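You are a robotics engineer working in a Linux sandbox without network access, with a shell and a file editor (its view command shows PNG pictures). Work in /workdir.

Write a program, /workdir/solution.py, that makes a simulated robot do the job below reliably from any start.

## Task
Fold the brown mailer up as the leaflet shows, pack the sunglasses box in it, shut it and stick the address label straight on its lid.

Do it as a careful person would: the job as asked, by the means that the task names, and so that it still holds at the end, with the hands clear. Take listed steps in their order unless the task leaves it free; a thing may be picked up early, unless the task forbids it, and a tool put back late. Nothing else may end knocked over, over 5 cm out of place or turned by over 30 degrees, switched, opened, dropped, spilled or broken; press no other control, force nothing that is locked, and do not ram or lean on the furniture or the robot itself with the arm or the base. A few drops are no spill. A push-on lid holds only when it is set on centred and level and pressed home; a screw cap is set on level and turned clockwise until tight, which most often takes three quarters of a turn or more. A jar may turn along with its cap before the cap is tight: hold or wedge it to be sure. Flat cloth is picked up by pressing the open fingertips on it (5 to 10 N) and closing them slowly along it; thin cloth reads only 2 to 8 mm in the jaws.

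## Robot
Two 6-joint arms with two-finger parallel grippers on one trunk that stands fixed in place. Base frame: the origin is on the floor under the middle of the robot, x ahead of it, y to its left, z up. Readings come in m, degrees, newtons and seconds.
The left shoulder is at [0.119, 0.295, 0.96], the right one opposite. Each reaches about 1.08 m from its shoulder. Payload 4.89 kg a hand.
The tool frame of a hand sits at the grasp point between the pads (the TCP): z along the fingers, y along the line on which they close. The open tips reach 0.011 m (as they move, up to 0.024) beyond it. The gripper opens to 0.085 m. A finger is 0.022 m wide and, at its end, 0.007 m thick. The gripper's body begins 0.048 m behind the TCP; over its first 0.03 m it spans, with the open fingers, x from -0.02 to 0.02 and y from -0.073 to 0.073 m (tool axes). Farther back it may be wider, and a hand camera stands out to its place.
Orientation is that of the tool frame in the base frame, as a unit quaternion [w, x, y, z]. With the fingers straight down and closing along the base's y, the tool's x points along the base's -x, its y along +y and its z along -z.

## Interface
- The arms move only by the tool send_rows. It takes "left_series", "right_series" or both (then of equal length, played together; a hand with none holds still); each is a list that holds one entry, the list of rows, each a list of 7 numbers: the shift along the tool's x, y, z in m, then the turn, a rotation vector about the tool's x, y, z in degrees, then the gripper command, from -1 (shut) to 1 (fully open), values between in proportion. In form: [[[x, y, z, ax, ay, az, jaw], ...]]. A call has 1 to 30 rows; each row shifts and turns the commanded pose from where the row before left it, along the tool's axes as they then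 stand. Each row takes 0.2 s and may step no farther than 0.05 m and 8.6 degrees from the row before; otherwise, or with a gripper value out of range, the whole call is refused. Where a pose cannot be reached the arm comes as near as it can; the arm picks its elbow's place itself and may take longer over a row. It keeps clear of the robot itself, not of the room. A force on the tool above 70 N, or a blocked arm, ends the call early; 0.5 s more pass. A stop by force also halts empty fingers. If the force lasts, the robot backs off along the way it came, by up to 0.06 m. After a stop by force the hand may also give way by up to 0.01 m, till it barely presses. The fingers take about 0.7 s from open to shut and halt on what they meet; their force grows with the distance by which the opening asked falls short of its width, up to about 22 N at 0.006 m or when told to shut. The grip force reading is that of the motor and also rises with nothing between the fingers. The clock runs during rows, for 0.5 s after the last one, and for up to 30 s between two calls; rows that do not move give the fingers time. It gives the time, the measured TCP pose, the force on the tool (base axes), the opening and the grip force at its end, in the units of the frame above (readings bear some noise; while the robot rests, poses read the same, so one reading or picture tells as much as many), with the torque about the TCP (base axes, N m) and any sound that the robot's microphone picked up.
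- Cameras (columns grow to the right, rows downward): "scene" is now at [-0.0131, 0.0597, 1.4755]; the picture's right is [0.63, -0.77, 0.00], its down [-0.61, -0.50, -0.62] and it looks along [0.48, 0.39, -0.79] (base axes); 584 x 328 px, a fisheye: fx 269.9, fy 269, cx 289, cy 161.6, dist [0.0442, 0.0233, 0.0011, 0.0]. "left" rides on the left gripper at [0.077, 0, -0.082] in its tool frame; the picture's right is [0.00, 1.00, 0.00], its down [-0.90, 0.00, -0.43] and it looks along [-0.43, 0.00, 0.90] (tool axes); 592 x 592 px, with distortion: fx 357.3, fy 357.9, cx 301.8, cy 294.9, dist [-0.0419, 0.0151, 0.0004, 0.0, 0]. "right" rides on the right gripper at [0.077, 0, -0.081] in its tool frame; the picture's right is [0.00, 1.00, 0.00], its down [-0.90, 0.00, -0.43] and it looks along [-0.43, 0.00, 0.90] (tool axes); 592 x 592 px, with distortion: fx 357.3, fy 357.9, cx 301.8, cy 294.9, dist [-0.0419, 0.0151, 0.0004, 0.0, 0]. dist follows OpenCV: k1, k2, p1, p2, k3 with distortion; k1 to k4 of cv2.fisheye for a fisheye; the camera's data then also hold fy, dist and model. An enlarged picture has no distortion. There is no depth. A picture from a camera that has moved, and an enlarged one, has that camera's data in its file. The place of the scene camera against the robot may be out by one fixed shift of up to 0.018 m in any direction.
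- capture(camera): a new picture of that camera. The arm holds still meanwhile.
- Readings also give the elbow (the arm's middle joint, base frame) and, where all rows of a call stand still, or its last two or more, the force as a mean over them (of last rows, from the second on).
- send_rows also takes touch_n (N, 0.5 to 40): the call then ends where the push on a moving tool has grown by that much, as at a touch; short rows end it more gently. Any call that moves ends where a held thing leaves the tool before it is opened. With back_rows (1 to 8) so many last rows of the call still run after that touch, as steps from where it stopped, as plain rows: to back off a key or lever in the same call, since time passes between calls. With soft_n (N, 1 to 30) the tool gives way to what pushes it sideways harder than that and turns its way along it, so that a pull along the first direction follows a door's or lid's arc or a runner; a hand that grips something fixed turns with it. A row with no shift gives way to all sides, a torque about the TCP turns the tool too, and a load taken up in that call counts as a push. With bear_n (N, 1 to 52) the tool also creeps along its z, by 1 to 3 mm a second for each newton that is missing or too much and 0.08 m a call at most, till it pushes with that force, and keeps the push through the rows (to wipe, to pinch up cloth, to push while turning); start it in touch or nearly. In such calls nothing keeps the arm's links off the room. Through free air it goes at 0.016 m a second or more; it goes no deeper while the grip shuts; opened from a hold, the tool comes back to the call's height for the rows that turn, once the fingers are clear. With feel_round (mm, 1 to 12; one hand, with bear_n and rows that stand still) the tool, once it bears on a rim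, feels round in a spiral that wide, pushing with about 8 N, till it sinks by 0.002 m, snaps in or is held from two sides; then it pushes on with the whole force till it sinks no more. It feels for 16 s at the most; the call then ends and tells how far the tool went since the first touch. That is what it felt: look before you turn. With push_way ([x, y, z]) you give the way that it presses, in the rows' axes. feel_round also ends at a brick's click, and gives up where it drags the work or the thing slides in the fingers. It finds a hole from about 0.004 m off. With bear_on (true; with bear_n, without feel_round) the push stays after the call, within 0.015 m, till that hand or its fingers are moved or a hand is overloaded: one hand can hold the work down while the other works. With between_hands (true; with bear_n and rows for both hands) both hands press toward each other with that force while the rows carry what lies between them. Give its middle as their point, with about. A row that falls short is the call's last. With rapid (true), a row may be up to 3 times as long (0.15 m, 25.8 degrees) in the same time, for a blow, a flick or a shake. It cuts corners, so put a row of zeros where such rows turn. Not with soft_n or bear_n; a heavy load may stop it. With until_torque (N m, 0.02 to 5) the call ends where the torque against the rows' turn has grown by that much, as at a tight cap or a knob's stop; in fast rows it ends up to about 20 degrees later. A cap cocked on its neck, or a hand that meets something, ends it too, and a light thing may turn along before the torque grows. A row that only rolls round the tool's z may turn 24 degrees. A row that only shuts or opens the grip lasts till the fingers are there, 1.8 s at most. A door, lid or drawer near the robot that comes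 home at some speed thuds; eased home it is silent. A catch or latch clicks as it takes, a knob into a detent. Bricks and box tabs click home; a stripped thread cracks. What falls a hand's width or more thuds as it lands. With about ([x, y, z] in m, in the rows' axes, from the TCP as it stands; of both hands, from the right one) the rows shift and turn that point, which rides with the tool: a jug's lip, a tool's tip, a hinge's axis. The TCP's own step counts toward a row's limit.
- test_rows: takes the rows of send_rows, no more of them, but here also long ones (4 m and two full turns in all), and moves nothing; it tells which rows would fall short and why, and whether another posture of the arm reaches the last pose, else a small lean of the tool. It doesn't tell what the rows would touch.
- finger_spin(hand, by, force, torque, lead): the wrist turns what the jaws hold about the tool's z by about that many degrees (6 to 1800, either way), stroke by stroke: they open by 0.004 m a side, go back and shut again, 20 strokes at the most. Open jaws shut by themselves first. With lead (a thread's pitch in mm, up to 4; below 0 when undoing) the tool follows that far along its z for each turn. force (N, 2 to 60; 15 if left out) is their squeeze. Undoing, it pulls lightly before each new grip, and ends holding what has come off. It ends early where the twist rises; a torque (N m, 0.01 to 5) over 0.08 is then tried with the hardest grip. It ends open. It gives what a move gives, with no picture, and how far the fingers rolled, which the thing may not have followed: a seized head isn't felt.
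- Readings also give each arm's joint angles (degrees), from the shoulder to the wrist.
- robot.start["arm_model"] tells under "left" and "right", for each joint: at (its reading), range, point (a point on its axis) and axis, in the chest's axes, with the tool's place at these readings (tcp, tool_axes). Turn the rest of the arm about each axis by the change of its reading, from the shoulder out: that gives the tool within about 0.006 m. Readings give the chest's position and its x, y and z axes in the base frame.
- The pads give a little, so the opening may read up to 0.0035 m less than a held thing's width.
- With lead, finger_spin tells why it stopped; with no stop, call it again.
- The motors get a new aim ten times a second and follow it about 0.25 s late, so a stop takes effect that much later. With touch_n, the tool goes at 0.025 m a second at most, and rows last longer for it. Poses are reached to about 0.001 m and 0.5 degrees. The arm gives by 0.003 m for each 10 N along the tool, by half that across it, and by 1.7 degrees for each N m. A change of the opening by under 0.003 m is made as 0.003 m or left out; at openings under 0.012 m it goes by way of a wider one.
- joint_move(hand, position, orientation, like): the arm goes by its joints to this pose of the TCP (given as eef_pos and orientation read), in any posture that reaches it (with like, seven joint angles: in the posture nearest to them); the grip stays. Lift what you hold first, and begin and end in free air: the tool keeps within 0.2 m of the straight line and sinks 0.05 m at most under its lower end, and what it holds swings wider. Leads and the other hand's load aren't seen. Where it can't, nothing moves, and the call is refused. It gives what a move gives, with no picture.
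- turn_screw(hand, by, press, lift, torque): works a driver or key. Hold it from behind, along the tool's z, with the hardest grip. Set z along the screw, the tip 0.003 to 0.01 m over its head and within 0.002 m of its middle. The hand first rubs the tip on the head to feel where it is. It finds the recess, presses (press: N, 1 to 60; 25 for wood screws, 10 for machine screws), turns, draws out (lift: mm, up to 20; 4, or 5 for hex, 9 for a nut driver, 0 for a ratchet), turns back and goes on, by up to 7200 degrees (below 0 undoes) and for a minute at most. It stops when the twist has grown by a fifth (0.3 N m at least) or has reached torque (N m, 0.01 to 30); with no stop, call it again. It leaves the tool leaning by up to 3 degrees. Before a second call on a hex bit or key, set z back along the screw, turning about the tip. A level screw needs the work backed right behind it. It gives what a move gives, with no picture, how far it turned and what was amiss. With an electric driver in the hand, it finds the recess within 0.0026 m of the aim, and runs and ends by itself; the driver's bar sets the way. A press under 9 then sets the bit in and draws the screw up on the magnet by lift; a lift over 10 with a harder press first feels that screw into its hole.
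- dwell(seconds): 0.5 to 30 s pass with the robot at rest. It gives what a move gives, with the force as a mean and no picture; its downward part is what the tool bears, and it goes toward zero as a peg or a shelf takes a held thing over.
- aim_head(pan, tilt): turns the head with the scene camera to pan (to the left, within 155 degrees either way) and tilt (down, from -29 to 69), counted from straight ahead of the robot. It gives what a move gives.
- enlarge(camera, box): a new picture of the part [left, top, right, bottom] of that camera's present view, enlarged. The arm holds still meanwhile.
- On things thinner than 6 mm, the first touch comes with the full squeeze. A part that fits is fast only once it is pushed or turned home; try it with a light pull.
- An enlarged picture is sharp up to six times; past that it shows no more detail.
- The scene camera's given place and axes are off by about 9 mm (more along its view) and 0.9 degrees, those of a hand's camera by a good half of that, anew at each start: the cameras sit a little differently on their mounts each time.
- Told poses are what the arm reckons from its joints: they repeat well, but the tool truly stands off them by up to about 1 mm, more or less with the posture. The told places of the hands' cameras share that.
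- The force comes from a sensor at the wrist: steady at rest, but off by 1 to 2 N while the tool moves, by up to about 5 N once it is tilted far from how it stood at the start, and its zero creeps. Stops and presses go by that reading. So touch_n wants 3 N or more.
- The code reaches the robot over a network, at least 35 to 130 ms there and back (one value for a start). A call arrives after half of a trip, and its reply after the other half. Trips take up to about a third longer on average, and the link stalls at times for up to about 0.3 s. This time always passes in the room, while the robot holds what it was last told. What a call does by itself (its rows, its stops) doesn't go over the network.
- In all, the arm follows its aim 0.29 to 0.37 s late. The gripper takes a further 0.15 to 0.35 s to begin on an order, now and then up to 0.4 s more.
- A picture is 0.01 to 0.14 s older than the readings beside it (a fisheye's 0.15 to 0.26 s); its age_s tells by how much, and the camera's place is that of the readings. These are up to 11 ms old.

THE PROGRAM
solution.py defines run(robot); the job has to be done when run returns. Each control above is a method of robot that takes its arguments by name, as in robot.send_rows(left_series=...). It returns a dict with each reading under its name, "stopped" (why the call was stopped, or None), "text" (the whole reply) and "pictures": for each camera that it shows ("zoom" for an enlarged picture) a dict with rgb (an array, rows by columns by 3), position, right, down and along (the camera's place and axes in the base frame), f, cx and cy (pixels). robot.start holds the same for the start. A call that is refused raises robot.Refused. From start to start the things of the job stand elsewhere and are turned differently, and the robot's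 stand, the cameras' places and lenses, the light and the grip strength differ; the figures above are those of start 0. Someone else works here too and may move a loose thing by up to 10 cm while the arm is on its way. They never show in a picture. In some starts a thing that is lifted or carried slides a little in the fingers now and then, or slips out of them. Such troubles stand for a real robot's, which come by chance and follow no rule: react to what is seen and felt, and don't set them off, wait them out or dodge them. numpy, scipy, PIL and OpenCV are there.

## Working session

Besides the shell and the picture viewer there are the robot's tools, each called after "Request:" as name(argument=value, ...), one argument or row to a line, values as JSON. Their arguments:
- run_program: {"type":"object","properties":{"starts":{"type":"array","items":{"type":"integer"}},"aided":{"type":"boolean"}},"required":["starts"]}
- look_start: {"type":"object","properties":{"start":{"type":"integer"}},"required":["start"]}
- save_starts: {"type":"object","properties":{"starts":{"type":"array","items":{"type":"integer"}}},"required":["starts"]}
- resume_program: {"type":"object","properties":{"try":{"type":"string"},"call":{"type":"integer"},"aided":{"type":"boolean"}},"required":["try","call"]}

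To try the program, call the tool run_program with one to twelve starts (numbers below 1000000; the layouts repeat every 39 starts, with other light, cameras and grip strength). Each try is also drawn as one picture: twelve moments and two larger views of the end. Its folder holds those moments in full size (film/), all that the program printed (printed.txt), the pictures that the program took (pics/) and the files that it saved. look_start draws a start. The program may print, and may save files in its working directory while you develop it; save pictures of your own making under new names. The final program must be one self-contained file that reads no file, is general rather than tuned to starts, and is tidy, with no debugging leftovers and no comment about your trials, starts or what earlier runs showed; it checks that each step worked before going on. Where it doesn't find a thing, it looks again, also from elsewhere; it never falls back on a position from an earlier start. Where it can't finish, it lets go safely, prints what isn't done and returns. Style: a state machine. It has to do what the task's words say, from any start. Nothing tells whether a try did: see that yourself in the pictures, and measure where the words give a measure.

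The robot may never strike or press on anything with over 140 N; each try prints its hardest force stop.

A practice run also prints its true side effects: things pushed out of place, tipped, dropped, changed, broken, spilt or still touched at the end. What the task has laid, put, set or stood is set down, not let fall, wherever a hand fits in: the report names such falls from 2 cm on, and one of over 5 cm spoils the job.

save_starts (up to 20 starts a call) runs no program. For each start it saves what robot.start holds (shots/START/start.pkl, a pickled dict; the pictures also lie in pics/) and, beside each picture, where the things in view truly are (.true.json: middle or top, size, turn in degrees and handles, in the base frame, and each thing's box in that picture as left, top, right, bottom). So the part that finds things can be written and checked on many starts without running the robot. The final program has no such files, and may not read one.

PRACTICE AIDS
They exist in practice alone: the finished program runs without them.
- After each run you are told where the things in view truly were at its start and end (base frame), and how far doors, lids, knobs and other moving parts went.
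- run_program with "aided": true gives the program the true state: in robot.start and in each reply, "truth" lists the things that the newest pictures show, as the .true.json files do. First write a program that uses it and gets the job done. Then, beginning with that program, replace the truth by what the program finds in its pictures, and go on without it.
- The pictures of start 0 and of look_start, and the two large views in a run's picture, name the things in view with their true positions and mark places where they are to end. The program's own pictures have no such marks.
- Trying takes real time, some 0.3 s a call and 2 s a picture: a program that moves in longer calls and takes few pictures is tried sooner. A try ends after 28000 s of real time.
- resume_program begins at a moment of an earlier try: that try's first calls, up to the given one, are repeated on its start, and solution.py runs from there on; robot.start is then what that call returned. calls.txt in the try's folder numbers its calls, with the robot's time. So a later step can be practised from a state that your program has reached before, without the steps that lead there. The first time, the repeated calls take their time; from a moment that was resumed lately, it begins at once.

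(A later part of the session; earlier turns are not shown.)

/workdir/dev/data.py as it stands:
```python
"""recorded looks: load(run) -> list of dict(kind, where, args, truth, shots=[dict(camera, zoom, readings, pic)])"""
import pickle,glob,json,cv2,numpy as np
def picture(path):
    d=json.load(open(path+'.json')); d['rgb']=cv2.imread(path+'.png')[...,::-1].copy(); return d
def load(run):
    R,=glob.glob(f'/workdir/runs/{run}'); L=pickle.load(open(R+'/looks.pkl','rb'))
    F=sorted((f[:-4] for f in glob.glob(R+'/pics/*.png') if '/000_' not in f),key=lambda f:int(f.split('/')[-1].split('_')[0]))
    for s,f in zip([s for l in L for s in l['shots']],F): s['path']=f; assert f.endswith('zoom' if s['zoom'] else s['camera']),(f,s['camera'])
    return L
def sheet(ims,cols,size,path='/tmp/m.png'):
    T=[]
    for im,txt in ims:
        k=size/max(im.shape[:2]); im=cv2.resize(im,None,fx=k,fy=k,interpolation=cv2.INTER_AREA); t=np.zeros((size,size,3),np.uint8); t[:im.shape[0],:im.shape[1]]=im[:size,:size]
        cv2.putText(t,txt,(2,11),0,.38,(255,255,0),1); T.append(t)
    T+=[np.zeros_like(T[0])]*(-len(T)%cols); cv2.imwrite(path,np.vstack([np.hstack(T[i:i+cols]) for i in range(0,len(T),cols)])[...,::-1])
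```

```bash
cd /workdir && cat dev/vis.py && cat dev/hook.py && cat dev/replay.py && cat dev/lg.py && ls runs/046_start31 | head -40
```

```text
"""offline vision bench"""
import sys,time; sys.path.insert(0,'/workdir/dev')
from data import *; from layouts import truth,tb
for _f in ('a_geometry','b_hand','c_vision'): exec(compile(open(f'/workdir/src/{_f}.py').read(),_f,'exec'))
np.set_printoptions(precision=1,suppress=True,linewidth=220)
class Stub:
    def __init__(s,n): s.start=pickle.load(open(f'/workdir/shots/{n%39}/start.pkl','rb'))
def TF(t): return Frame(np.array(t['centre'])*1000,t['yaw'])
def FR(p): return Frame(np.array(p[1]),p[2])
def err(F,T,per=360): return np.r_[T.into(F.centre)[:2],wrap(F.yaw-T.yaw,per)]
def eyes_for(n): return Eyes(Rig(Stub(n)))
import re,os
def widths(path):
    W={'l':[(0,85.)],'r':[(0,85.)]}
    for line in open(os.path.dirname(os.path.dirname(path))+'/log.txt'):
        m=re.match(r'(\d+) t\d+ \S* ([lr]) \d+ tip .* w([\d.]+)',line)
        if m: W[m[2]].append((int(m[1]),float(m[3])))
    return W
def views_of(E,shots,dedupe=True):
    out=[]; shots=[s for s in shots if 'path' in s]
    if not shots: return []
    W=widths(shots[0]['path'])
    for i,s in enumerate(shots):
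        if dedupe and not s['zoom'] and i+1<len(shots) and shots[i+1]['zoom'] and shots[i+1]['camera']==s['camera']: continue
        p=picture(s['path']); r=s['readings']
        if 'left_eef_pos' not in r:
            r={}
            for h in('left','right'):
                o=min((t for t in shots if t['camera']==h),key=lambda t:abs(t['call']-s['call']+.4)); q=json.load(open(o['path']+'.json')); _,pl,tu=E.mounts[h]
                ax=np.array([q['right'],q['down'],q['along']]).T@tu.T; x,y,z,w=Rotation.from_matrix(ax).as_quat()
                r.update({h+'_eef_pos':np.array(q['position'])-ax@pl/1000,h+'_orientation':[w,x,y,z],h+'_gripper_width':[w for c,w in W[h[0]] if c<=s['call']][-1]/1000})
        E.rig.readings=r; v=E.view(s['camera'],p); v.rgb=p['rgb']; out.append(v)
    return out
def draw(v,solids,kind=None,mask=True):
    im=v.rgb.copy()
    if mask: im[v.hidden>0]=im[v.hidden>0]//2+np.array([60,0,60],np.uint8)
    l=v.local(solids); pl,n=outline(l,5,8); P=pl(l)
    if kind: i,o=v.contrast(kind,P,n,4); col=[(0,255,0) if a>0 and b<0 else (255,255,0) if a==0 or b==0 else (255,0,0) for a,b in zip(i,o)]
    for k,p in enumerate(v.pixels(P)): cv2.circle(im,(int(p[0]*16),int(p[1]*16)),22,col[k] if kind else (0,255,0),-1,cv2.LINE_AA,4)
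    return im
SHORT={'front':'fw','back':'bw','lid':'lid','tuck':'tuck'}; TN={'front':'front wall','back':'back wall','lid':'lid','tuck':'tuck flap'}
for s_,n_ in ((-1,'left'),(1,'right')):
    for k_,v_,c_ in (('front ear','front ear','fe'),('back ear','back ear','be'),('outer','outer wall','ow'),('top','wall top','wt'),('inner','inner wall','iw'),('wing','lid wing','wing')): TN[k_,s_]=n_+' '+v_; SHORT[k_,s_]=n_[0]+c_
def tfolds(l): return {k:l['truth'].get('brown mailer '+n,{}).get('now',0) for k,n in TN.items()}
def calibrated(L,n):
    E=eyes_for(n); l=[l for l in L if l['kind']=='calibrate'][0]; V_=views_of(E,l['shots']); cnt=lambda c:sum(v.name==c for v in V_); near=max(('left','right'),key=cnt)
    V_=[v for v in V_ if v.name==near]+[v for v in V_ if v.name!=near]; M=E.calibrate(V_,TF(truth(n%39)['brown mailer']).moved(10,5,1)); return E,V_,M
_fit=Eyes.fit
def _f2(s,*a,**k): r=_fit(s,*a,**k); s.shares=getattr(s,'shares',[])+[round(float(r[1]),2)]; return r
Eyes.fit=_f2


# ======================================================= dev hook (never in the final file)
import sys, io, pickle, base64, traceback, time as _time
RESUME = None
STOP_AT = None
_LOG = open('log.txt', 'w')
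def log(*a): print(*a, file=_LOG, flush=True)
_SHORT = {'front wall':'fw','back wall':'bw','lid':'lid','tuck flap':'tuck'}
for _n in ('left', 'right'):
    for _a, _b in (('front ear','fe'),('back ear','be'),('outer wall','ow'),('wall top','wt'),('inner wall','iw'),('lid wing','wing')): _SHORT[_n+' '+_a] = _n[0]+_b
def _f(v): return '[' + ' '.join('%.0f' % x for x in v) + ']'
class Proxy:
    def __init__(s, robot, n=0):
        s.robot, s.n, s.start, s.Refused = robot, n, robot.start, robot.Refused
        s.truth, s.said, s.shots, s.looks, s.job = {}, {}, [], [], None
        s.keep(robot.start); s.moved = robot.start
    def keep(s, r):
        for t in r.get('truth', []): s.truth[t['name']] = dict(t, call=s.n)
    def news(s):
        out = []; B = s.job.bench if s.job and s.job.bench else Frame((0, 0), 0)
        for n, t in s.truth.items():
            k = {'brown mailer':'M','sunglasses box':'B','address label':'L'}.get(n)
            if k: v = _f([*B.into(np.array(t['centre'])*1000), wrap(t['yaw']-B.yaw)])
            elif n.startswith('brown mailer ') and 'now' in t: k, v = _SHORT.get(n[13:], n), '%.0f' % t['now']
            else: continue
            if s.said.get(k, '0') != v: out.append(k+'='+v); s.said[k] = v
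        return ' '.join(out)
    def __getattr__(s, name):
        def call(**kw):
            r = getattr(s.robot, name)(**kw); s.n += 1; s.keep(r); s.last = r
            if 'left_eef_pos' in r: s.moved = r
            if name in ('capture', 'enlarge'):
                s.shots.append(dict(call=s.n, camera=kw['camera'], zoom=name == 'enlarge', box=kw.get('box'), readings={k: v for k, v in s.moved.items() if k not in ('pictures', 'truth', 'text', 'arm_model')}))
            return r
        return call
def _where():
    f = sys._getframe(2); out = []
    while f:
        if isinstance(f.f_locals.get('self'), Job) and '<' not in f.f_code.co_name: out.append('%s:%d' % (f.f_code.co_name, f.f_lineno))
        f = f.f_back
    return '<'.join([o for o in out if not o.startswith('method')][:2])
_play = Hand.play
def _logged_play(self, aims, **options):
    why = _play(self, aims, **options); P = self.rig.robot; r = self.rig.readings
    heard = re.findall(r'heard: .*', r['text'])
    log(P.n, 't%.0f' % r['time'], _where(), self.name[0], len(aims), 'tip', _f(self.tip), 'F', _f(self.force), 'w%.1f' % self.width, (re.sub(r'\(\w+ hand\): the force on the tool changed by as much.*', 'touch', why) if why and why != 'out of reach' else r['text'][:500].replace('\n', ' ') if why else '')[:500], *heard, P.news())
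    return why
Hand.play = _logged_play
def _plain(x):
    if isinstance(x, Frame): return ('frame', tuple(x.centre[:2]), x.yaw)
    if isinstance(x, Hand): return x.name
    if isinstance(x, dict): return dict(x)
    if isinstance(x, (tuple, list)): return [_plain(y) for y in x]
    return x if isinstance(x, (int, float, str, np.ndarray, np.floating, bool)) else None
def _watch(name):
    real = getattr(Eyes, name)
    def method(self, *a, **k):
        P = self.rig.robot; t0 = _time.process_time(); out = real(self, *a, **k); J = P.job
        P.looks.append(dict(kind=name, where=_where(), args=_plain(a), out=_plain(out), shots=P.shots, truth=dict(P.truth), call=P.n, mailer=_plain(J.mailer), folds=dict(J.folds), bench=_plain(J.bench), box=_plain(J.box), feeder=_plain(J.feeder))); P.shots = []
        B = J.bench or Frame((0, 0), 0); F = out[0] if isinstance(out, tuple) else out; txt = ''
        if isinstance(F, Frame):
            txt = _f([*B.into(F.centre)[:2], wrap(F.yaw-B.yaw)])
            t = P.truth.get({'mailer':'brown mailer','calibrate':'brown mailer','find_blank':'brown mailer','box':'sunglasses box','find_box':'sunglasses box','feeder':'address label','find_feeder':'address label'}.get(name))
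            if t: txt += ' err %.1f %.1f %.1f' % (*Frame(np.array(t['centre'])*1000, t['yaw']).into(F.centre)[:2], wrap(F.yaw-t['yaw'], 180))
            if name == 'mailer': txt += ' ' + ' '.join('%s%.0f' % (k if isinstance(k, str) else 'lr'[k[1] > 0]+'-'+k[0].replace(' ', ''), v) for k, v in out[1].items() if abs(v-a[1].get(k, 0)) > 1.5)
        else: txt = str(out)[:100]
        log(P.n, 'SEE', name, txt, 'cpu%.1f' % (_time.process_time()-t0), '|', P.news())
        with open('looks.pkl', 'wb') as f: pickle.dump(P.looks, f)
        return out
    setattr(Eyes, name, method)
for _n in ('find_blank', 'calibrate', 'bench', 'find_box', 'find_feeder', 'mailer', 'box', 'feeder', 'posed', 'shows'):
    if hasattr(Eyes, _n): _watch(_n)
def _args(name):
    real = getattr(Job, name)
    def method(self, *a):
        log('PLAN', name, _f(self.bench.into(a[0])) if name == 'slide_blank' else _f(np.atleast_1d(a[0]))); return real(self, *a)
    setattr(Job, name, method)
for _n in ('slide_blank', 'turn_blank', 'shove_box'): _args(_n)
class _Save(pickle.Pickler):
    def persistent_id(s, o):
        if isinstance(o, Proxy): return 'robot'
        if isinstance(o, type) and globals().get(o.__name__) is o and o.__module__ == Job.__module__: return o.__name__
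        if isinstance(o, dict) and 'left_eef_pos' in o: return 'readings'
        if isinstance(o, np.ndarray) and o.size > 200000: return 'big'
def _state(name):
    real = getattr(Job, name)
    def method(self):
        P = self.rig.robot
        if sys._getframe(1).f_code.co_name in ('run', 'work'):
            with open('state_%03d_%s.pkl' % (P.n, name), 'wb') as f: _Save(f).dump(self)
            log('=====', name, P.n); print(P.n, name, end='; ')
            if name == STOP_AT: raise SystemExit
        try: return real(self)
        except Trouble as e: log('TROUBLE', name, e); print('TROUBLE', e); raise
    setattr(Job, name, method)
for _n in STATES: _state(_n)
_run = run
def run(robot):
    global FIRST_STATE
    P = Proxy(robot, RESUME[0] if RESUME else 0); init = Job.__init__
    def start(self, robot):
        if RESUME:
            class Load(pickle.Unpickler):
                def persistent_load(s, k): return {'robot': P, 'readings': P.start, 'big': None}.get(k, globals().get(k))
            try: init(self, robot)
            except Exception: pass
            self.__dict__.update(Load(io.BytesIO(base64.b64decode(RESUME[2]))).load().__dict__)
        else: init(self, robot)
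        P.job = self
    Job.__init__ = start
    if RESUME: FIRST_STATE = RESUME[1]
    try: _run(P)
    except SystemExit: pass
    except Exception: log(traceback.format_exc()); print(traceback.format_exc()[-400:])
    finally: Job.__init__ = init
exec(open('/workdir/dev/vis.py').read())
verbose='-v' in sys.argv
for learn in ((1,) if verbose else (0,1)):
  for run,n,last in (('043_start11',11,41),('043_start31',31,18),('042_start0',0,30),('042_start8',8,18)):
    L=load(run); E,_,M=calibrated(L,n); ER=[]
    if not learn: E.learn=lambda f:None
    for i,l in enumerate(L[5:last],5):
        V_=views_of(E,l['shots']); E.around=lambda *a,**k:V_; E.shares=[]; t0=time.time()
        if not V_: continue
        if l['kind']=='mailer':
            f0={k:l['args'][1].get(k,0) for k in CREASES}; F,f=E.mailer(FR(l['args'][0]),f0); T=TF(l['truth']['brown mailer']); tf=tfolds(l); ER.append(err(F,T))
            if verbose: print(i,l['where'].split('<')[1].split(':')[0],err(F,T),E.shares,' '.join('%s%.0f/%.0f(%.0f)'%(SHORT[k],f[k],tf[k],f0[k]) for k in CREASES if abs(f[k]-tf[k])>3.5))
        elif l['kind'] in('box','feeder'):
            F=getattr(E,l['kind'])(FR(l['args'][0])); print('  ',l['kind'],err(F,TF(l['truth']['sunglasses box' if l['kind']=='box' else 'address label']),180),E.shares)
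    ER=np.array(ER); print(learn,run,'cal',err(M,TF(truth(n)['brown mailer'])),'rms',np.sqrt((ER**2).mean(0)).round(2).tolist(),'max',abs(ER).max(0))
"""python dev/lg.py RUN [from] [to] [-a]: compact log; without -a only loaded moves, looks and events"""
import sys,re,glob
a=[x for x in sys.argv[1:] if x[0]!='-']; lo=int(a[1]) if len(a)>1 else 0; hi=int(a[2]) if len(a)>2 else 9999; n=0
for line in open(glob.glob(f'/workdir/runs/{a[0]}*/log.txt')[0]):
    m=re.match(r'(?:===== \w+ )?(\d+)',line); n=int(m[1]) if m else n
    if not lo<=n<=hi: continue
    m=re.match(r'(\d+) (t\d+) (\w+):(\d+)\S* ([lr]) \d+ tip (\[.*?\]) F \[(.*?)\] w(\S+) (.*)',line)
    if m:
        F=[int(x) for x in m[7].split()]; rest=m[9].strip().replace('stopped in row','row')
        if '-a' in sys.argv or max(map(abs,F))>4 or (rest and 'touch' not in rest): print(m[1],m[3][:9]+':'+m[4],m[5],m[6],'F',*F,'w'+m[8],rest[:110])
    elif 'SEE mailer' in line and '-a' not in sys.argv and re.search(r'\]  cpu',line): continue
    else: print(re.sub(r' cpu\S+ \|','',line.strip())[:170].replace('SEE ',''))
calls.txt
film
film.png
log.txt
looks.pkl
pics
printed.txt
solution.py
state_000_survey.pkl
state_020_align.pkl
state_020_make_room.pkl
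state_054_lift_back.pkl
state_077_raise_back.pkl
state_103_raise_front.pkl
state_110_recover.pkl
state_119_align.pkl
state_131_raise_front.pkl
state_142_recover.pkl
state_152_align.pkl
state_152_raise_front.pkl
state_176_present_side.pkl
state_185_recover.pkl
state_192_present_side.pkl
state_196_recover.pkl
state_203_present_side.pkl
state_207_recover.pkl
state_214_present_side.pkl
state_218_recover.pkl
state_225_present_side.pkl
state_229_recover.pkl
```

```bash
cd /workdir && python dev/lg.py 046_start31 60 260 | cut -c1-260
```

```text
70 lift_back:1269 l [-2 24 5] F -4 -6 31 w0.0 
77 mailer [-467 29 1] back25
===== raise_back 77
84 hold_down:1100 l [-185 -1 4] F -2 -5 30 w0.0 
92 raise_bac:1306 r [31 15 21] F 0 2 12 w0.0 
93 raise_bac:1306 r [31 14 19] F 1 1 9 w0.0 
95 raise_bac:1306 r [30 15 19] F -1 4 9 w0.0 
96 raise_bac:1306 r [30 15 19] F -1 4 9 w0.0 
101 mailer [-467 26 0] back125 l-backear-30 r-backear-33 r-wing2
===== raise_front 103
108 mailer [-469 27 0] back131 l-backear-3 r-backear-3 r-wing0
TROUBLE raise_front the right hand did not land where it should
===== recover 110
119 mailer [-468 26 1] back133
===== align 119
PLAN slide_blank [-464 35 0]
126 slide_bla:1223 r [1 19 5] F 0 0 14 w0.0 
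127 slide_bla:1224 r [8 30 5] F -2 -5 15 w0.0 
===== raise_front 131
139 hold_down:1100 r [67 32 5] F 0 -3 38 w0.0 
TROUBLE raise_front the mailer is not to be seen
===== recover 142
145 free_hand:1009 r [67 33 3] F 2 -1 32 w16.7 
146 free_hand:1010 r [86 9 72] F -1 1 1 w14.1 row 4 (right hand): the held thing left the tool; the commanded pose is now the measured one
152 mailer [-462 37 1] back128
===== align 152
===== raise_front 152
157 mailer [-463 38 1] back133 tuck-4 r-wing2
160 hold_down:1100 r [66 32 5] F 0 -3 38 w0.0 
163 mailer [-464 39 1] back131
165 raise_fro:1337 l [-45 -21 31] F 2 -11 8 w0.0 
166 raise_fro:1337 l [-45 -21 31] F 1 -10 8 w0.0 
167 raise_fro:1337 l [-45 -20 31] F 2 -10 8 w0.0 
168 raise_fro:1338 l [-45 -21 30] F 2 -11 8 w0.0 
169 raise_fro:1338 l [-45 -21 30] F 2 -10 8 w0.0 
173 mailer [-463 41 -1] front118 l-frontear-12
===== present_side 176
180 mailer [-462 40 -1] back133 l-frontear-14
184 mailer [-462 38 -1] l-frontear-10
TROUBLE present_side the fingers met the front wall from above
===== recover 185
192 mailer [-462 39 -0] front116 back128 tuck-2 l-frontear-16 l-backear-60 l-wing-2 r-frontear-17
===== present_side 192
TROUBLE present_side the mailer is not to be seen
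===== recover 196
===== present_side 203
TROUBLE present_side the mailer is not to be seen
===== recover 207
===== present_side 214
TROUBLE present_side the mailer is not to be seen
===== recover 218
===== present_side 225
TROUBLE present_side the mailer is not to be seen
===== recover 229
```

```bash
cd /workdir && cat dev/data.py dev/shots.py; python dev/shots.py 046_start31 99 100 101 171 172 173 cols=3 size=520
```

```text
"""recorded looks: load(run) -> list of dict(kind, where, args, truth, shots=[dict(camera, zoom, readings, pic)])"""
import pickle,glob,json,cv2,numpy as np
def picture(path):
    d=json.load(open(path+'.json')); d['rgb']=cv2.imread(path+'.png')[...,::-1].copy(); return d
def load(run):
    R,=glob.glob(f'/workdir/runs/{run}'); L=pickle.load(open(R+'/looks.pkl','rb'))
    F=sorted((f[:-4] for f in glob.glob(R+'/pics/*.png') if '/000_' not in f),key=lambda f:int(f.split('/')[-1].split('_')[0]))
    for s,f in zip([s for l in L for s in l['shots']],F): s['path']=f; assert f.endswith('zoom' if s['zoom'] else s['camera']),(f,s['camera'])
    return L
def sheet(ims,cols,size,path='/tmp/m.png'):
    T=[]
    for im,txt in ims:
        k=size/max(im.shape[:2]); im=cv2.resize(im,None,fx=k,fy=k,interpolation=cv2.INTER_AREA); t=np.zeros((size,size,3),np.uint8); t[:im.shape[0],:im.shape[1]]=im[:size,:size]
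        cv2.putText(t,txt,(2,11),0,.38,(255,255,0),1); T.append(t)
    T+=[np.zeros_like(T[0])]*(-len(T)%cols); cv2.imwrite(path,np.vstack([np.hstack(T[i:i+cols]) for i in range(0,len(T),cols)])[...,::-1])
"""python dev/shots.py RUN call call ... [cols=N size=N]: montage of the pictures of the looks ending at these calls"""
import sys,os; sys.path.insert(0,'/workdir/dev'); from data import *
if os.path.exists('/tmp/m.png'): os.remove('/tmp/m.png')
o=dict(x.split('=') for x in sys.argv[2:] if '=' in x); calls=[int(x) for x in sys.argv[2:] if '=' not in x]
L=load(sys.argv[1]); ims=[(picture(s['path'])['rgb'],'%d %s'%(l['call'],s['camera'])) for l in L if l['call'] in calls for s in l['shots'] if 'path' in s and s['camera'][0] in o.get('cams','lrs')]
sheet(ims,int(o.get('cols',3)),int(o.get('size',440)))
```

View /tmp/m.png

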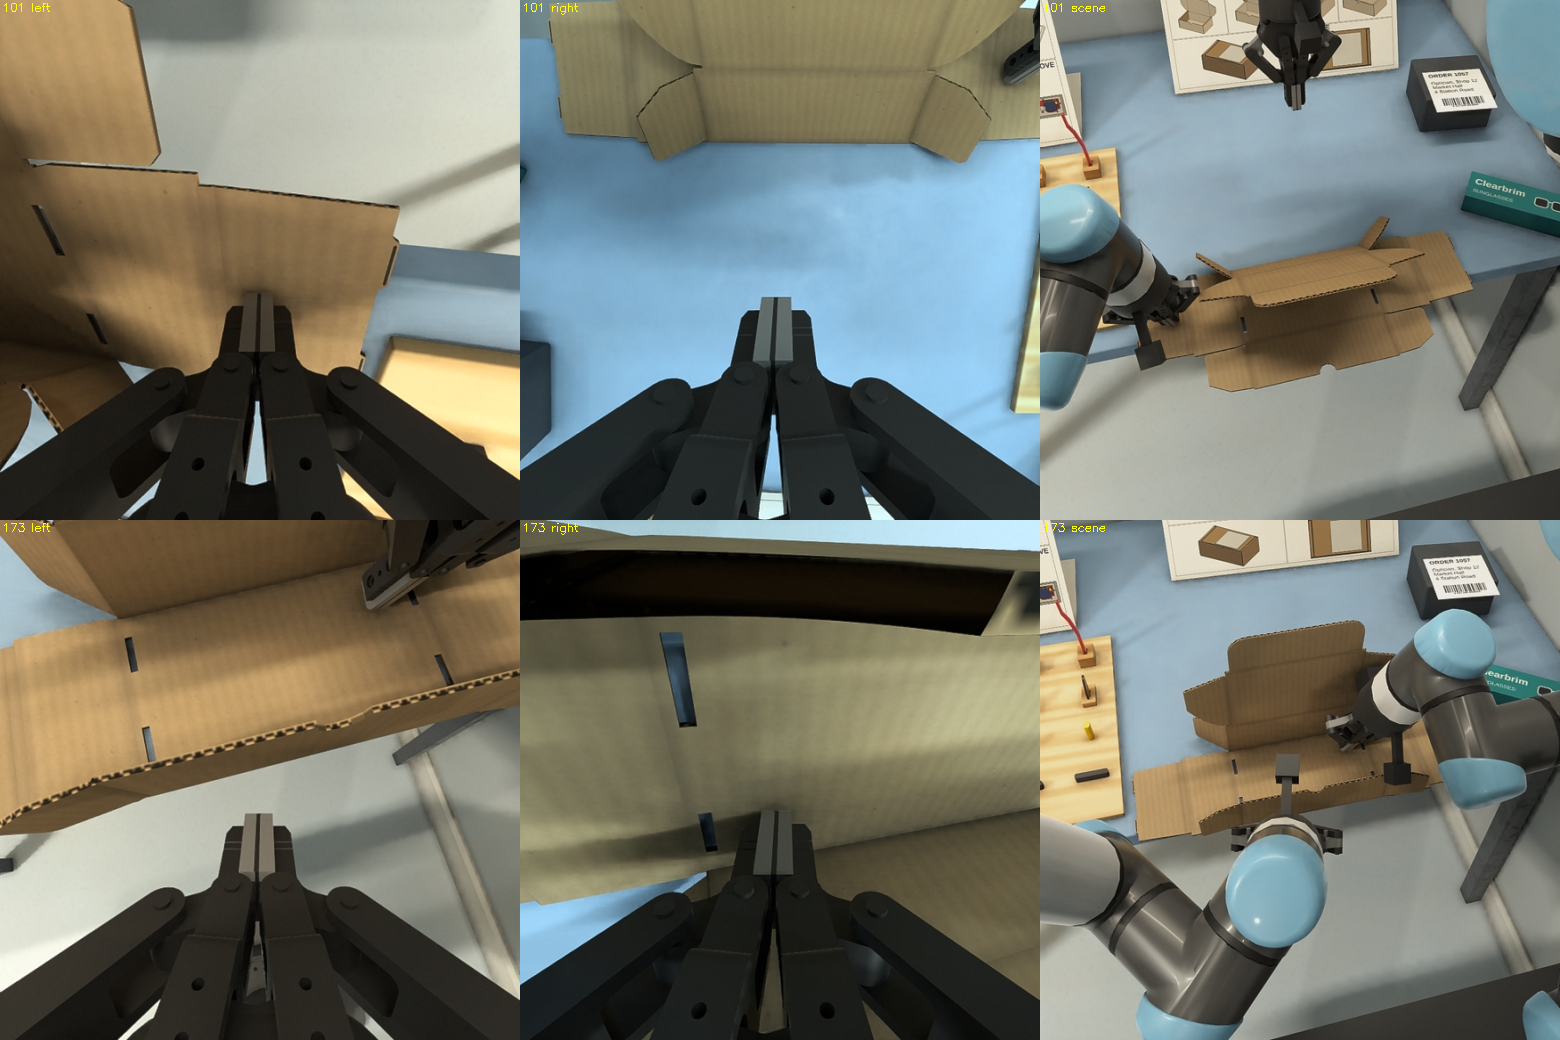

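```bash
cd /workdir && python dev/lg.py 043_start31 40 140 -a | cut -c1-200 | tail -70; echo; python dev/lg.py 046_start31 84 112 -a | cut -c1-200; ls runs/046_start31/film
```

```text
49 turn_blan:647 r [-92 259 149] F 0 0 -1 w0.0 
53 mailer [-444 43 1] err 0.0 0.0 0.0 
54 hover:543 r [-1 35 152] F -1 0 0 w0.0 
58 mailer [-444 43 1] err 0.0 0.0 0.0 
59 slide_bla:629 r [-0 35 25] F 0 0 0 w0.0 
60 slide_bla:629 r [-0 35 2] F 0 1 1 w0.0 row 8 touch M=[-444 43 1 1]
61 slide_bla:630 r [-0 35 2] F 2 -3 16 w0.0 
62 slide_bla:631 r [-11 18 2] F 3 3 13 w0.0 M=[-452 29 1 1] bw=0 lid=-0
63 slide_bla:632 r [-11 16 144] F 0 0 0 w0.0 
67 mailer [-452 29 1] err 0.0 0.0 0.0 
===== lift_back 67
68 lift_back:665 r [98 284 126] F 0 3 1 w0.0 riw=-0
69 hover:543 l [-69 -130 139] F 2 -1 0 w0.0 
72 mailer [-452 29 1] err 0.0 0.0 0.0 
73 lift_back:667 r [105 290 8] F 0 3 1 w0.0 
74 lift_back:668 l [-24 -85 18] F 1 -1 -1 w0.0 
75 lift_back:669 l [-25 -85 -10] F 1 -2 0 w0.0 M=[-453 26 9 1] fw=-1 bw=-1
76 lift_back:670 r [72 268 8] F 0 4 1 w0.0 
77 lift_back:671 l [-25 -86 33] F 1 -1 -1 w0.0 M=[-454 24 5 2] bw=-0 lid=0
78 lift_back:672 l [-5 21 24] F 2 -1 0 w0.0 M=[-454 23 4 2]
79 lift_back:672 l [-1 23 6] F 2 -1 2 w0.0 row 8 touch M=[-454 24 2 2] bw=5 lid=4
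80 lift_back:672 l [-2 23 6] F -3 -6 29 w0.0 M=[-454 24 1 2]
81 lift_back:673 r [80 146 177] F -1 5 0 w0.0 bw=58 lid=12 tuck=2
82 lift_back:674 r [76 263 41] F 0 3 1 w0.0 bw=23 lid=0 tuck=1
83 lift_back:675 r [109 285 39] F 0 3 1 w0.0 
84 lift_back:676 l [-29 -4 85] F 2 -1 -1 w0.0 M=[-454 23 2 2]
87 mailer [-454 23 2] err 0.0 0.0 0.0 back23
===== raise_back 87
88 raise_bac:697 l [-187 -3 19] F 1 -1 0 w0.0 
89 raise_bac:697 l [-186 -1 5] F 1 -1 1 w0.0 row 7 touch low=-0 liw=0
90 raise_bac:697 l [-186 -1 4] F -2 -6 30 w0.0 
91 raise_bac:700 r [31 304 20] F 0 0 -1 w0.0 
92 raise_bac:702 r [30 41 215] F 1 2 0 w0.0 lwt=-1 liw=1 bw=91 lid=9 tuck=2
93 raise_bac:702 r [31 32 42] F 0 2 2 w0.0 low=0 lbe=-0 bw=134 rbe=-0 lid=1
94 raise_bac:704 r [31 14 20] F -1 3 12 w0.0 M=[-454 21 2 1] lwt=-0 liw=0 lbe=-66 bw=160 rbe=-66
95 raise_bac:704 r [31 14 19] F 0 3 10 w0.0 lbe=-73 bw=161 rbe=-73
96 raise_bac:705 r [31 39 46] F -1 1 1 w0.0 low=-0 lbe=-40 bw=123 rbe=-40
97 raise_bac:704 r [31 15 19] F 0 5 9 w0.0 M=[-454 20 2 1] low=0 lbe=-73 bw=161 rbe=-73
98 raise_bac:704 r [31 15 19] F 0 5 9 w0.0 
99 raise_bac:705 r [31 40 46] F 0 1 0 w0.0 low=-0 lbe=-42 bw=123 rbe=-42
100 raise_bac:707 r [30 162 192] F -1 0 0 w0.0 M=[-453 18 2 1] low=0 lwt=-1 liw=1 bw=99 lid=2 tuck=1
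103 mailer [-453 18 1] err 0.0 0.0 0.0 l-backear-42
104 raise_bac:712 r [60 -0 319] F 0 0 0 w0.0 
105 raise_bac:713 l [-211 -25 138] F 1 -1 0 w0.0 
===== raise_front 105
106 hover:543 l [-105 -163 137] F 1 -3 0 w0.0 rfe=-0
109 mailer [-453 18 1] err 0.0 0.0 0.0 back99
110 raise_fro:732 r [69 22 23] F 0 1 1 w0.0 M=[-455 87 2 13] rfe=0 riw=0 rwt=0 row=1 rbe=-41 lid=1 rwing=1
111 raise_fro:732 r [67 25 6] F 0 2 2 w0.0 row 7 touch M=[-455 87 1 13] fw=-0
112 raise_fro:732 r [67 25 6] F 0 -2 30 w0.0 
115 mailer [-455 87 13] err 0.0 0.0 0.0 
116 raise_fro:734 l [-46 -123 -31] F 0 -4 0 w0.0 
117 raise_fro:736 l [-46 -15 16] F 0 -5 0 w0.0 M=[-423 105 2 -14] lwt=-0 fw=17 bw=94 rwt=-0 row=0
118 raise_fro:736 l [-46 -15 16] F 0 -5 0 w0.0 
119 raise_fro:736 l [-46 -15 16] F 0 -5 0 w0.0 
120 raise_fro:737 l [-46 -15 16] F 0 -5 0 w0.0 
121 raise_fro:737 l [-46 -15 16] F 0 -5 0 w0.0 
122 raise_fro:739 l [-46 -93 33] F 0 -5 0 w0.0 
125 mailer [-423 105 -14] err 0.0 0.0 0.0 front17 back94 l-frontear0 r-frontear0
126 raise_fro:736 l [-46 -16 15] F 3 -2 0 w0.0 lbe=-41
127 raise_fro:736 l [-46 -16 15] F 3 -2 -1 w0.0 
128 raise_fro:737 l [-45 -15 16] F 3 -2 0 w0.0 
129 raise_fro:737 l [-45 -15 16] F 3 -2 -1 w0.0 
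130 raise_fro:739 l [-46 -94 33] F 3 -2 -1 w0.0 
133 mailer [-423 105 -14] err 0.0 0.0 0.0 front17 l-frontear0 r-frontear0
134 raise_fro:736 l [-46 -16 16] F 2 -2 -1 w0.0 
135 raise_fro:736 l [-46 -16 16] F 3 -2 -1 w0.0 
136 raise_fro:737 l [-45 -16 16] F 3 -2 0 w0.0 
137 raise_fro:737 l [-45 -16 16] F 3 -2 -1 w0.0 
138 raise_fro:739 l [-46 -94 33] F 2 -2 0 w0.0 riw=-0

84 hold_down:1100 l [-185 -1 4] F -2 -5 30 w0.0 
87 mailer [-467 29 1] 
88 raise_bac:1301 r [113 315 40] F 0 3 1 w0.0 
89 raise_bac:1302 r [30 304 24] F 0 0 0 w0.0 
90 raise_bac:1304 r [30 40 215] F 0 2 0 w0.0 
91 raise_bac:1304 r [31 31 42] F 0 2 1 w0.0 
92 raise_bac:1306 r [31 15 21] F 0 2 12 w0.0 
93 raise_bac:1306 r [31 14 19] F 1 1 9 w0.0 
94 raise_bac:1307 r [30 40 46] F 0 1 0 w0.0 
95 raise_bac:1306 r [30 15 19] F -1 4 9 w0.0 
96 raise_bac:1306 r [30 15 19] F -1 4 9 w0.0 
97 raise_bac:1307 r [31 40 46] F 0 0 -1 w0.0 
98 raise_bac:1309 r [30 161 192] F 0 0 0 w0.0 
101 mailer [-467 26 0] back125 l-backear-30 r-backear-33 r-wing2
102 raise_bac:1314 r [60 0 319] F 0 0 0 w0.0 
103 raise_bac:1315 l [-211 -27 138] F 1 -1 0 w0.0 
===== raise_front 103
104 raise_fro:1333 l [-106 -163 137] F 1 -3 0 w0.0 
105 hover:1084 r [96 -7 122] F 0 2 1 w0.0 
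108 mailer [-469 27 0] back131 l-backear-3 r-backear-3 r-wing0
109 hold_down:1100 r [82 11 67] F 0 1 1 w0.0 
110 hold_down:1100 r [77 18 51] F 0 1 3 w0.0 row 7 touch
TROUBLE raise_front the right hand did not land where it should
===== recover 110
111 free_hand:1009 l [-103 -164 137] F 1 -3 0 w14.1 
112 free_hand:1010 l [-112 -195 200] F 1 -3 0 w14.1 
00_0s.png
01_12s.png
02_42s.png
03_59s.png
04_84s.png
05_106s.png
06_134s.png
07_172s.png
08_218s.png
09_267s.png
10_339s.png
11_395s.png
```

```bash
cd /workdir && python dev/shots.py 046_start31 101 108 119 152 157 163 173 180 192 cols=5 size=330 cams=s
```

```text
(no output)
```

View /tmp/m.png

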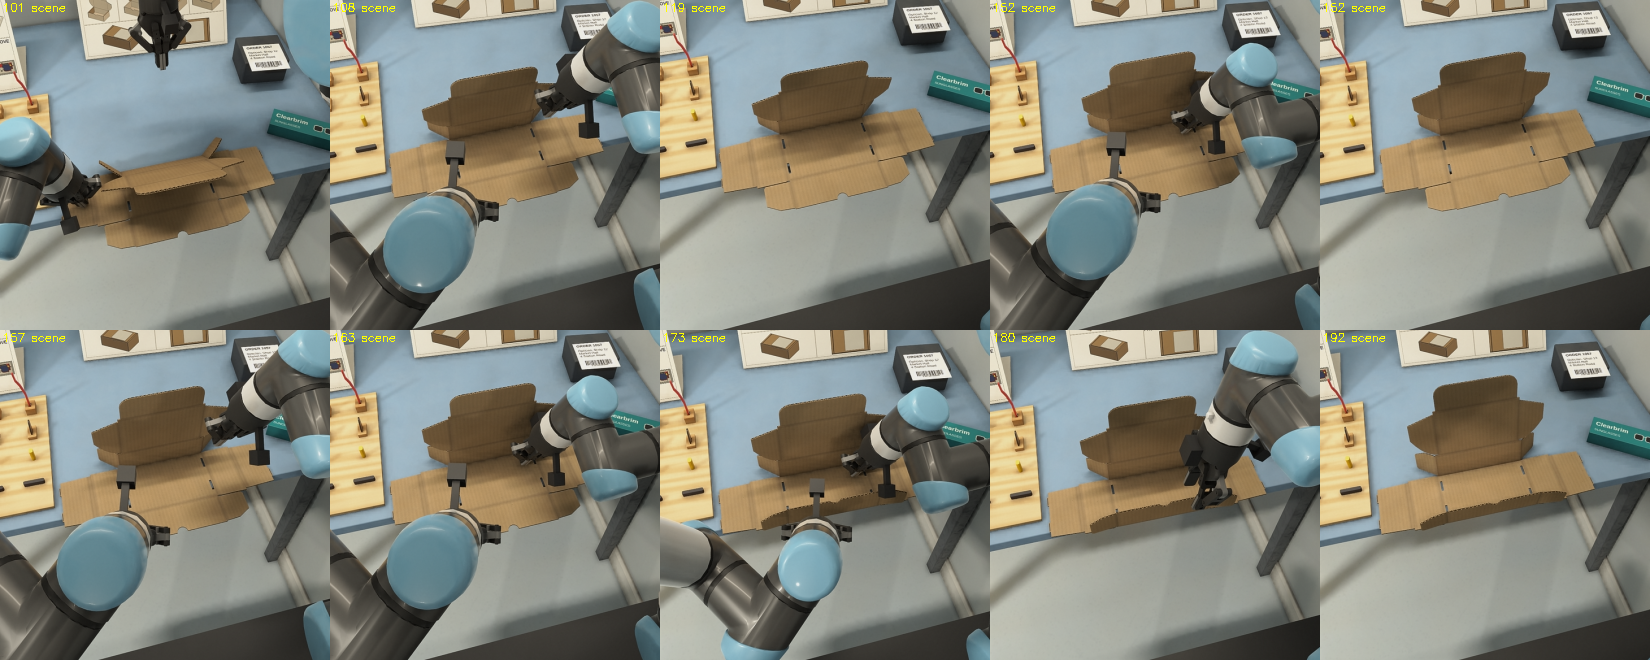

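```bash
cd /workdir
python dev/lg.py 046_start56 20 300 | cut -c1-200 | head -90; python dev/lg.py 046_start56 20 300 -a | grep -n lift_back | head -40
```

```text
===== make_room 20
PLAN shove_box [60 0]
24 box [-185 82 12]
27 shove_box:1175 l [-185 80 39] F -2 -1 9 w0.0 
28 shove_box:1176 l [-121 81 39] F -5 -1 10 w0.0 
32 box [-120 82 12]
===== make_room 32
===== align 32
PLAN slide_blank [-401 57 0]
39 slide_bla:1223 l [-1 34 2] F -4 0 15 w0.0 
40 slide_bla:1224 l [-109 -23 2] F 4 3 14 w0.0 
PLAN turn_blank [-14]
50 turn_blan:1241 l [-16 270 1] F -2 0 5 w0.0 
PLAN slide_blank [-411 62 0]
61 slide_bla:1223 l [0 35 2] F -3 -1 14 w0.0 
62 slide_bla:1224 l [-118 -30 2] F 5 4 15 w0.0 
PLAN turn_blank [-25]
PLAN slide_blank [-460 60 0]
83 slide_bla:1223 l [0 35 2] F -3 -1 15 w0.0 
84 slide_bla:1224 l [-86 61 2] F 6 -3 17 w0.0 
PLAN turn_blank [-24]
PLAN slide_blank [-464 35 0]
105 slide_bla:1223 l [-0 35 2] F -3 -3 16 w0.0 
106 slide_bla:1224 l [-33 0 2] F 5 4 16 w0.0 
===== lift_back 110
126 lift_back:1269 r [2 24 5] F 0 -5 31 w0.0 
132 mailer [-462 26 -3] back3 lid-3
TROUBLE lift_back the back wall did not come up
===== recover 132
141 mailer [-462 27 -3] front-1
===== align 141
PLAN slide_blank [-464 35 0]
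148 slide_bla:1223 l [-0 35 2] F -1 -2 14 w0.0 
149 slide_bla:1224 l [-2 47 2] F 0 -7 16 w0.0 
===== lift_back 153
169 lift_back:1269 r [2 23 4] F 0 -9 31 w0.0 
175 mailer [-462 32 -4] back26
===== raise_back 175
182 hold_down:1100 r [186 -2 3] F -1 -8 30 w0.0 
190 raise_bac:1306 l [-31 15 20] F -1 2 12 w0.0 
191 raise_bac:1306 l [-31 15 19] F -1 2 9 w0.0 
193 raise_bac:1306 l [-30 16 19] F 3 4 8 w0.0 
194 raise_bac:1306 l [-30 16 19] F 2 4 8 w0.0 
199 mailer [-463 28 -2] back100 r-backear-42
===== raise_front 201
206 mailer [-463 28 -2] back99 lid2 l-backear-43 r-backear-44
TROUBLE raise_front the left hand did not land where it should
===== recover 208
217 mailer [-462 28 -2] l-wing1
===== align 217
PLAN slide_blank [-464 35 0]
221 mailer [-462 27 -2] lid3 tuck1
224 slide_bla:1223 l [-1 18 6] F 0 -2 14 w0.0 
225 slide_bla:1224 l [-5 30 6] F 2 -6 13 w0.0 
229 mailer [-464 39 -2] back95
===== raise_front 229
237 hold_down:1100 l [-67 31 5] F -1 -4 36 w0.0 
240 mailer [-464 40 -3] back93
242 raise_fro:1337 r [45 -21 31] F -1 -8 5 w0.0 
243 raise_fro:1337 r [45 -21 31] F -1 -7 5 w0.0 
244 raise_fro:1337 r [45 -21 31] F -1 -7 5 w0.0 
245 raise_fro:1338 r [45 -22 30] F -1 -6 6 w0.0 
246 raise_fro:1338 r [45 -22 30] F -2 -6 6 w0.0 
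250 mailer [-463 42 -1] front120 l-frontear-7 r-frontear-8
===== present_side 253
257 mailer [-463 42 -1] r-frontear-5
261 mailer [-464 37 -1] front122 l-frontear-5 r-frontear-3
TROUBLE present_side the fingers met the front wall from above
===== recover 262
269 mailer [-463 42 -1] front120 back81 r-frontear78
===== present_side 269
TROUBLE present_side the fingers met the front wall from above
===== recover 278
285 mailer [-464 21 -1] front118 l-frontear-12
===== present_side 285
289 mailer [-464 21 -1] l-frontear-8
293 mailer [-464 14 -1] l-frontear-5
TROUBLE present_side the fingers met the front wall from above
===== recover 294
71:===== lift_back 110
72:111 lift_back:1261 l [-97 286 126] F 1 -2 -1 w0.0 
75:116 lift_back:1263 l [-105 291 8] F 1 -2 -1 w0.0 
76:117 lift_back:1264 r [25 -86 18] F 0 0 1 w0.0 
78:121 lift_back:1266 r [25 -85 -10] F 0 0 2 w0.0 
79:122 lift_back:1267 l [-73 268 9] F 1 -1 -1 w0.0 
80:123 lift_back:1268 r [24 -85 33] F 0 0 0 w0.0 
81:124 lift_back:1269 r [12 13 38] F 0 0 0 w0.0 
82:125 lift_back:1269 r [2 24 6] F 0 0 2 w0.0 row 12 touch
83:126 lift_back:1269 r [2 24 5] F 0 -5 31 w0.0 
84:127 lift_back:1270 l [-80 145 177] F 0 -2 -1 w0.0 
85:128 lift_back:1271 l [-77 263 41] F 0 -2 0 w0.0 
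86:129 lift_back:1272 l [-110 286 40] F 1 -3 -1 w0.0 
87:130 lift_back:1273 r [29 -4 83] F 0 0 0 w0.0 
89:TROUBLE lift_back the back wall did not come up
108:===== lift_back 153
109:154 lift_back:1261 l [-98 286 128] F 0 -2 -2 w0.0 
112:159 lift_back:1263 l [-105 292 10] F 1 -2 0 w0.0 
113:160 lift_back:1264 r [25 -86 18] F 0 0 0 w0.0 
115:164 lift_back:1266 r [25 -86 -10] F -1 0 1 w0.0 
116:165 lift_back:1267 l [-73 269 10] F 0 -2 -1 w0.0 
117:166 lift_back:1268 r [25 -86 33] F 0 0 0 w0.0 
118:167 lift_back:1269 r [12 12 38] F -1 0 0 w0.0 
119:168 lift_back:1269 r [2 23 6] F 0 0 2 w0.0 row 12 touch
120:169 lift_back:1269 r [2 23 4] F 0 -9 31 w0.0 
121:170 lift_back:1270 l [-81 145 178] F 2 0 -2 w0.0 
122:171 lift_back:1271 l [-77 264 43] F 1 -2 -1 w0.0 
123:172 lift_back:1272 l [-111 288 42] F 1 -2 -1 w0.0 
124:173 lift_back:1273 r [28 -4 83] F -1 0 0 w0.0 
```

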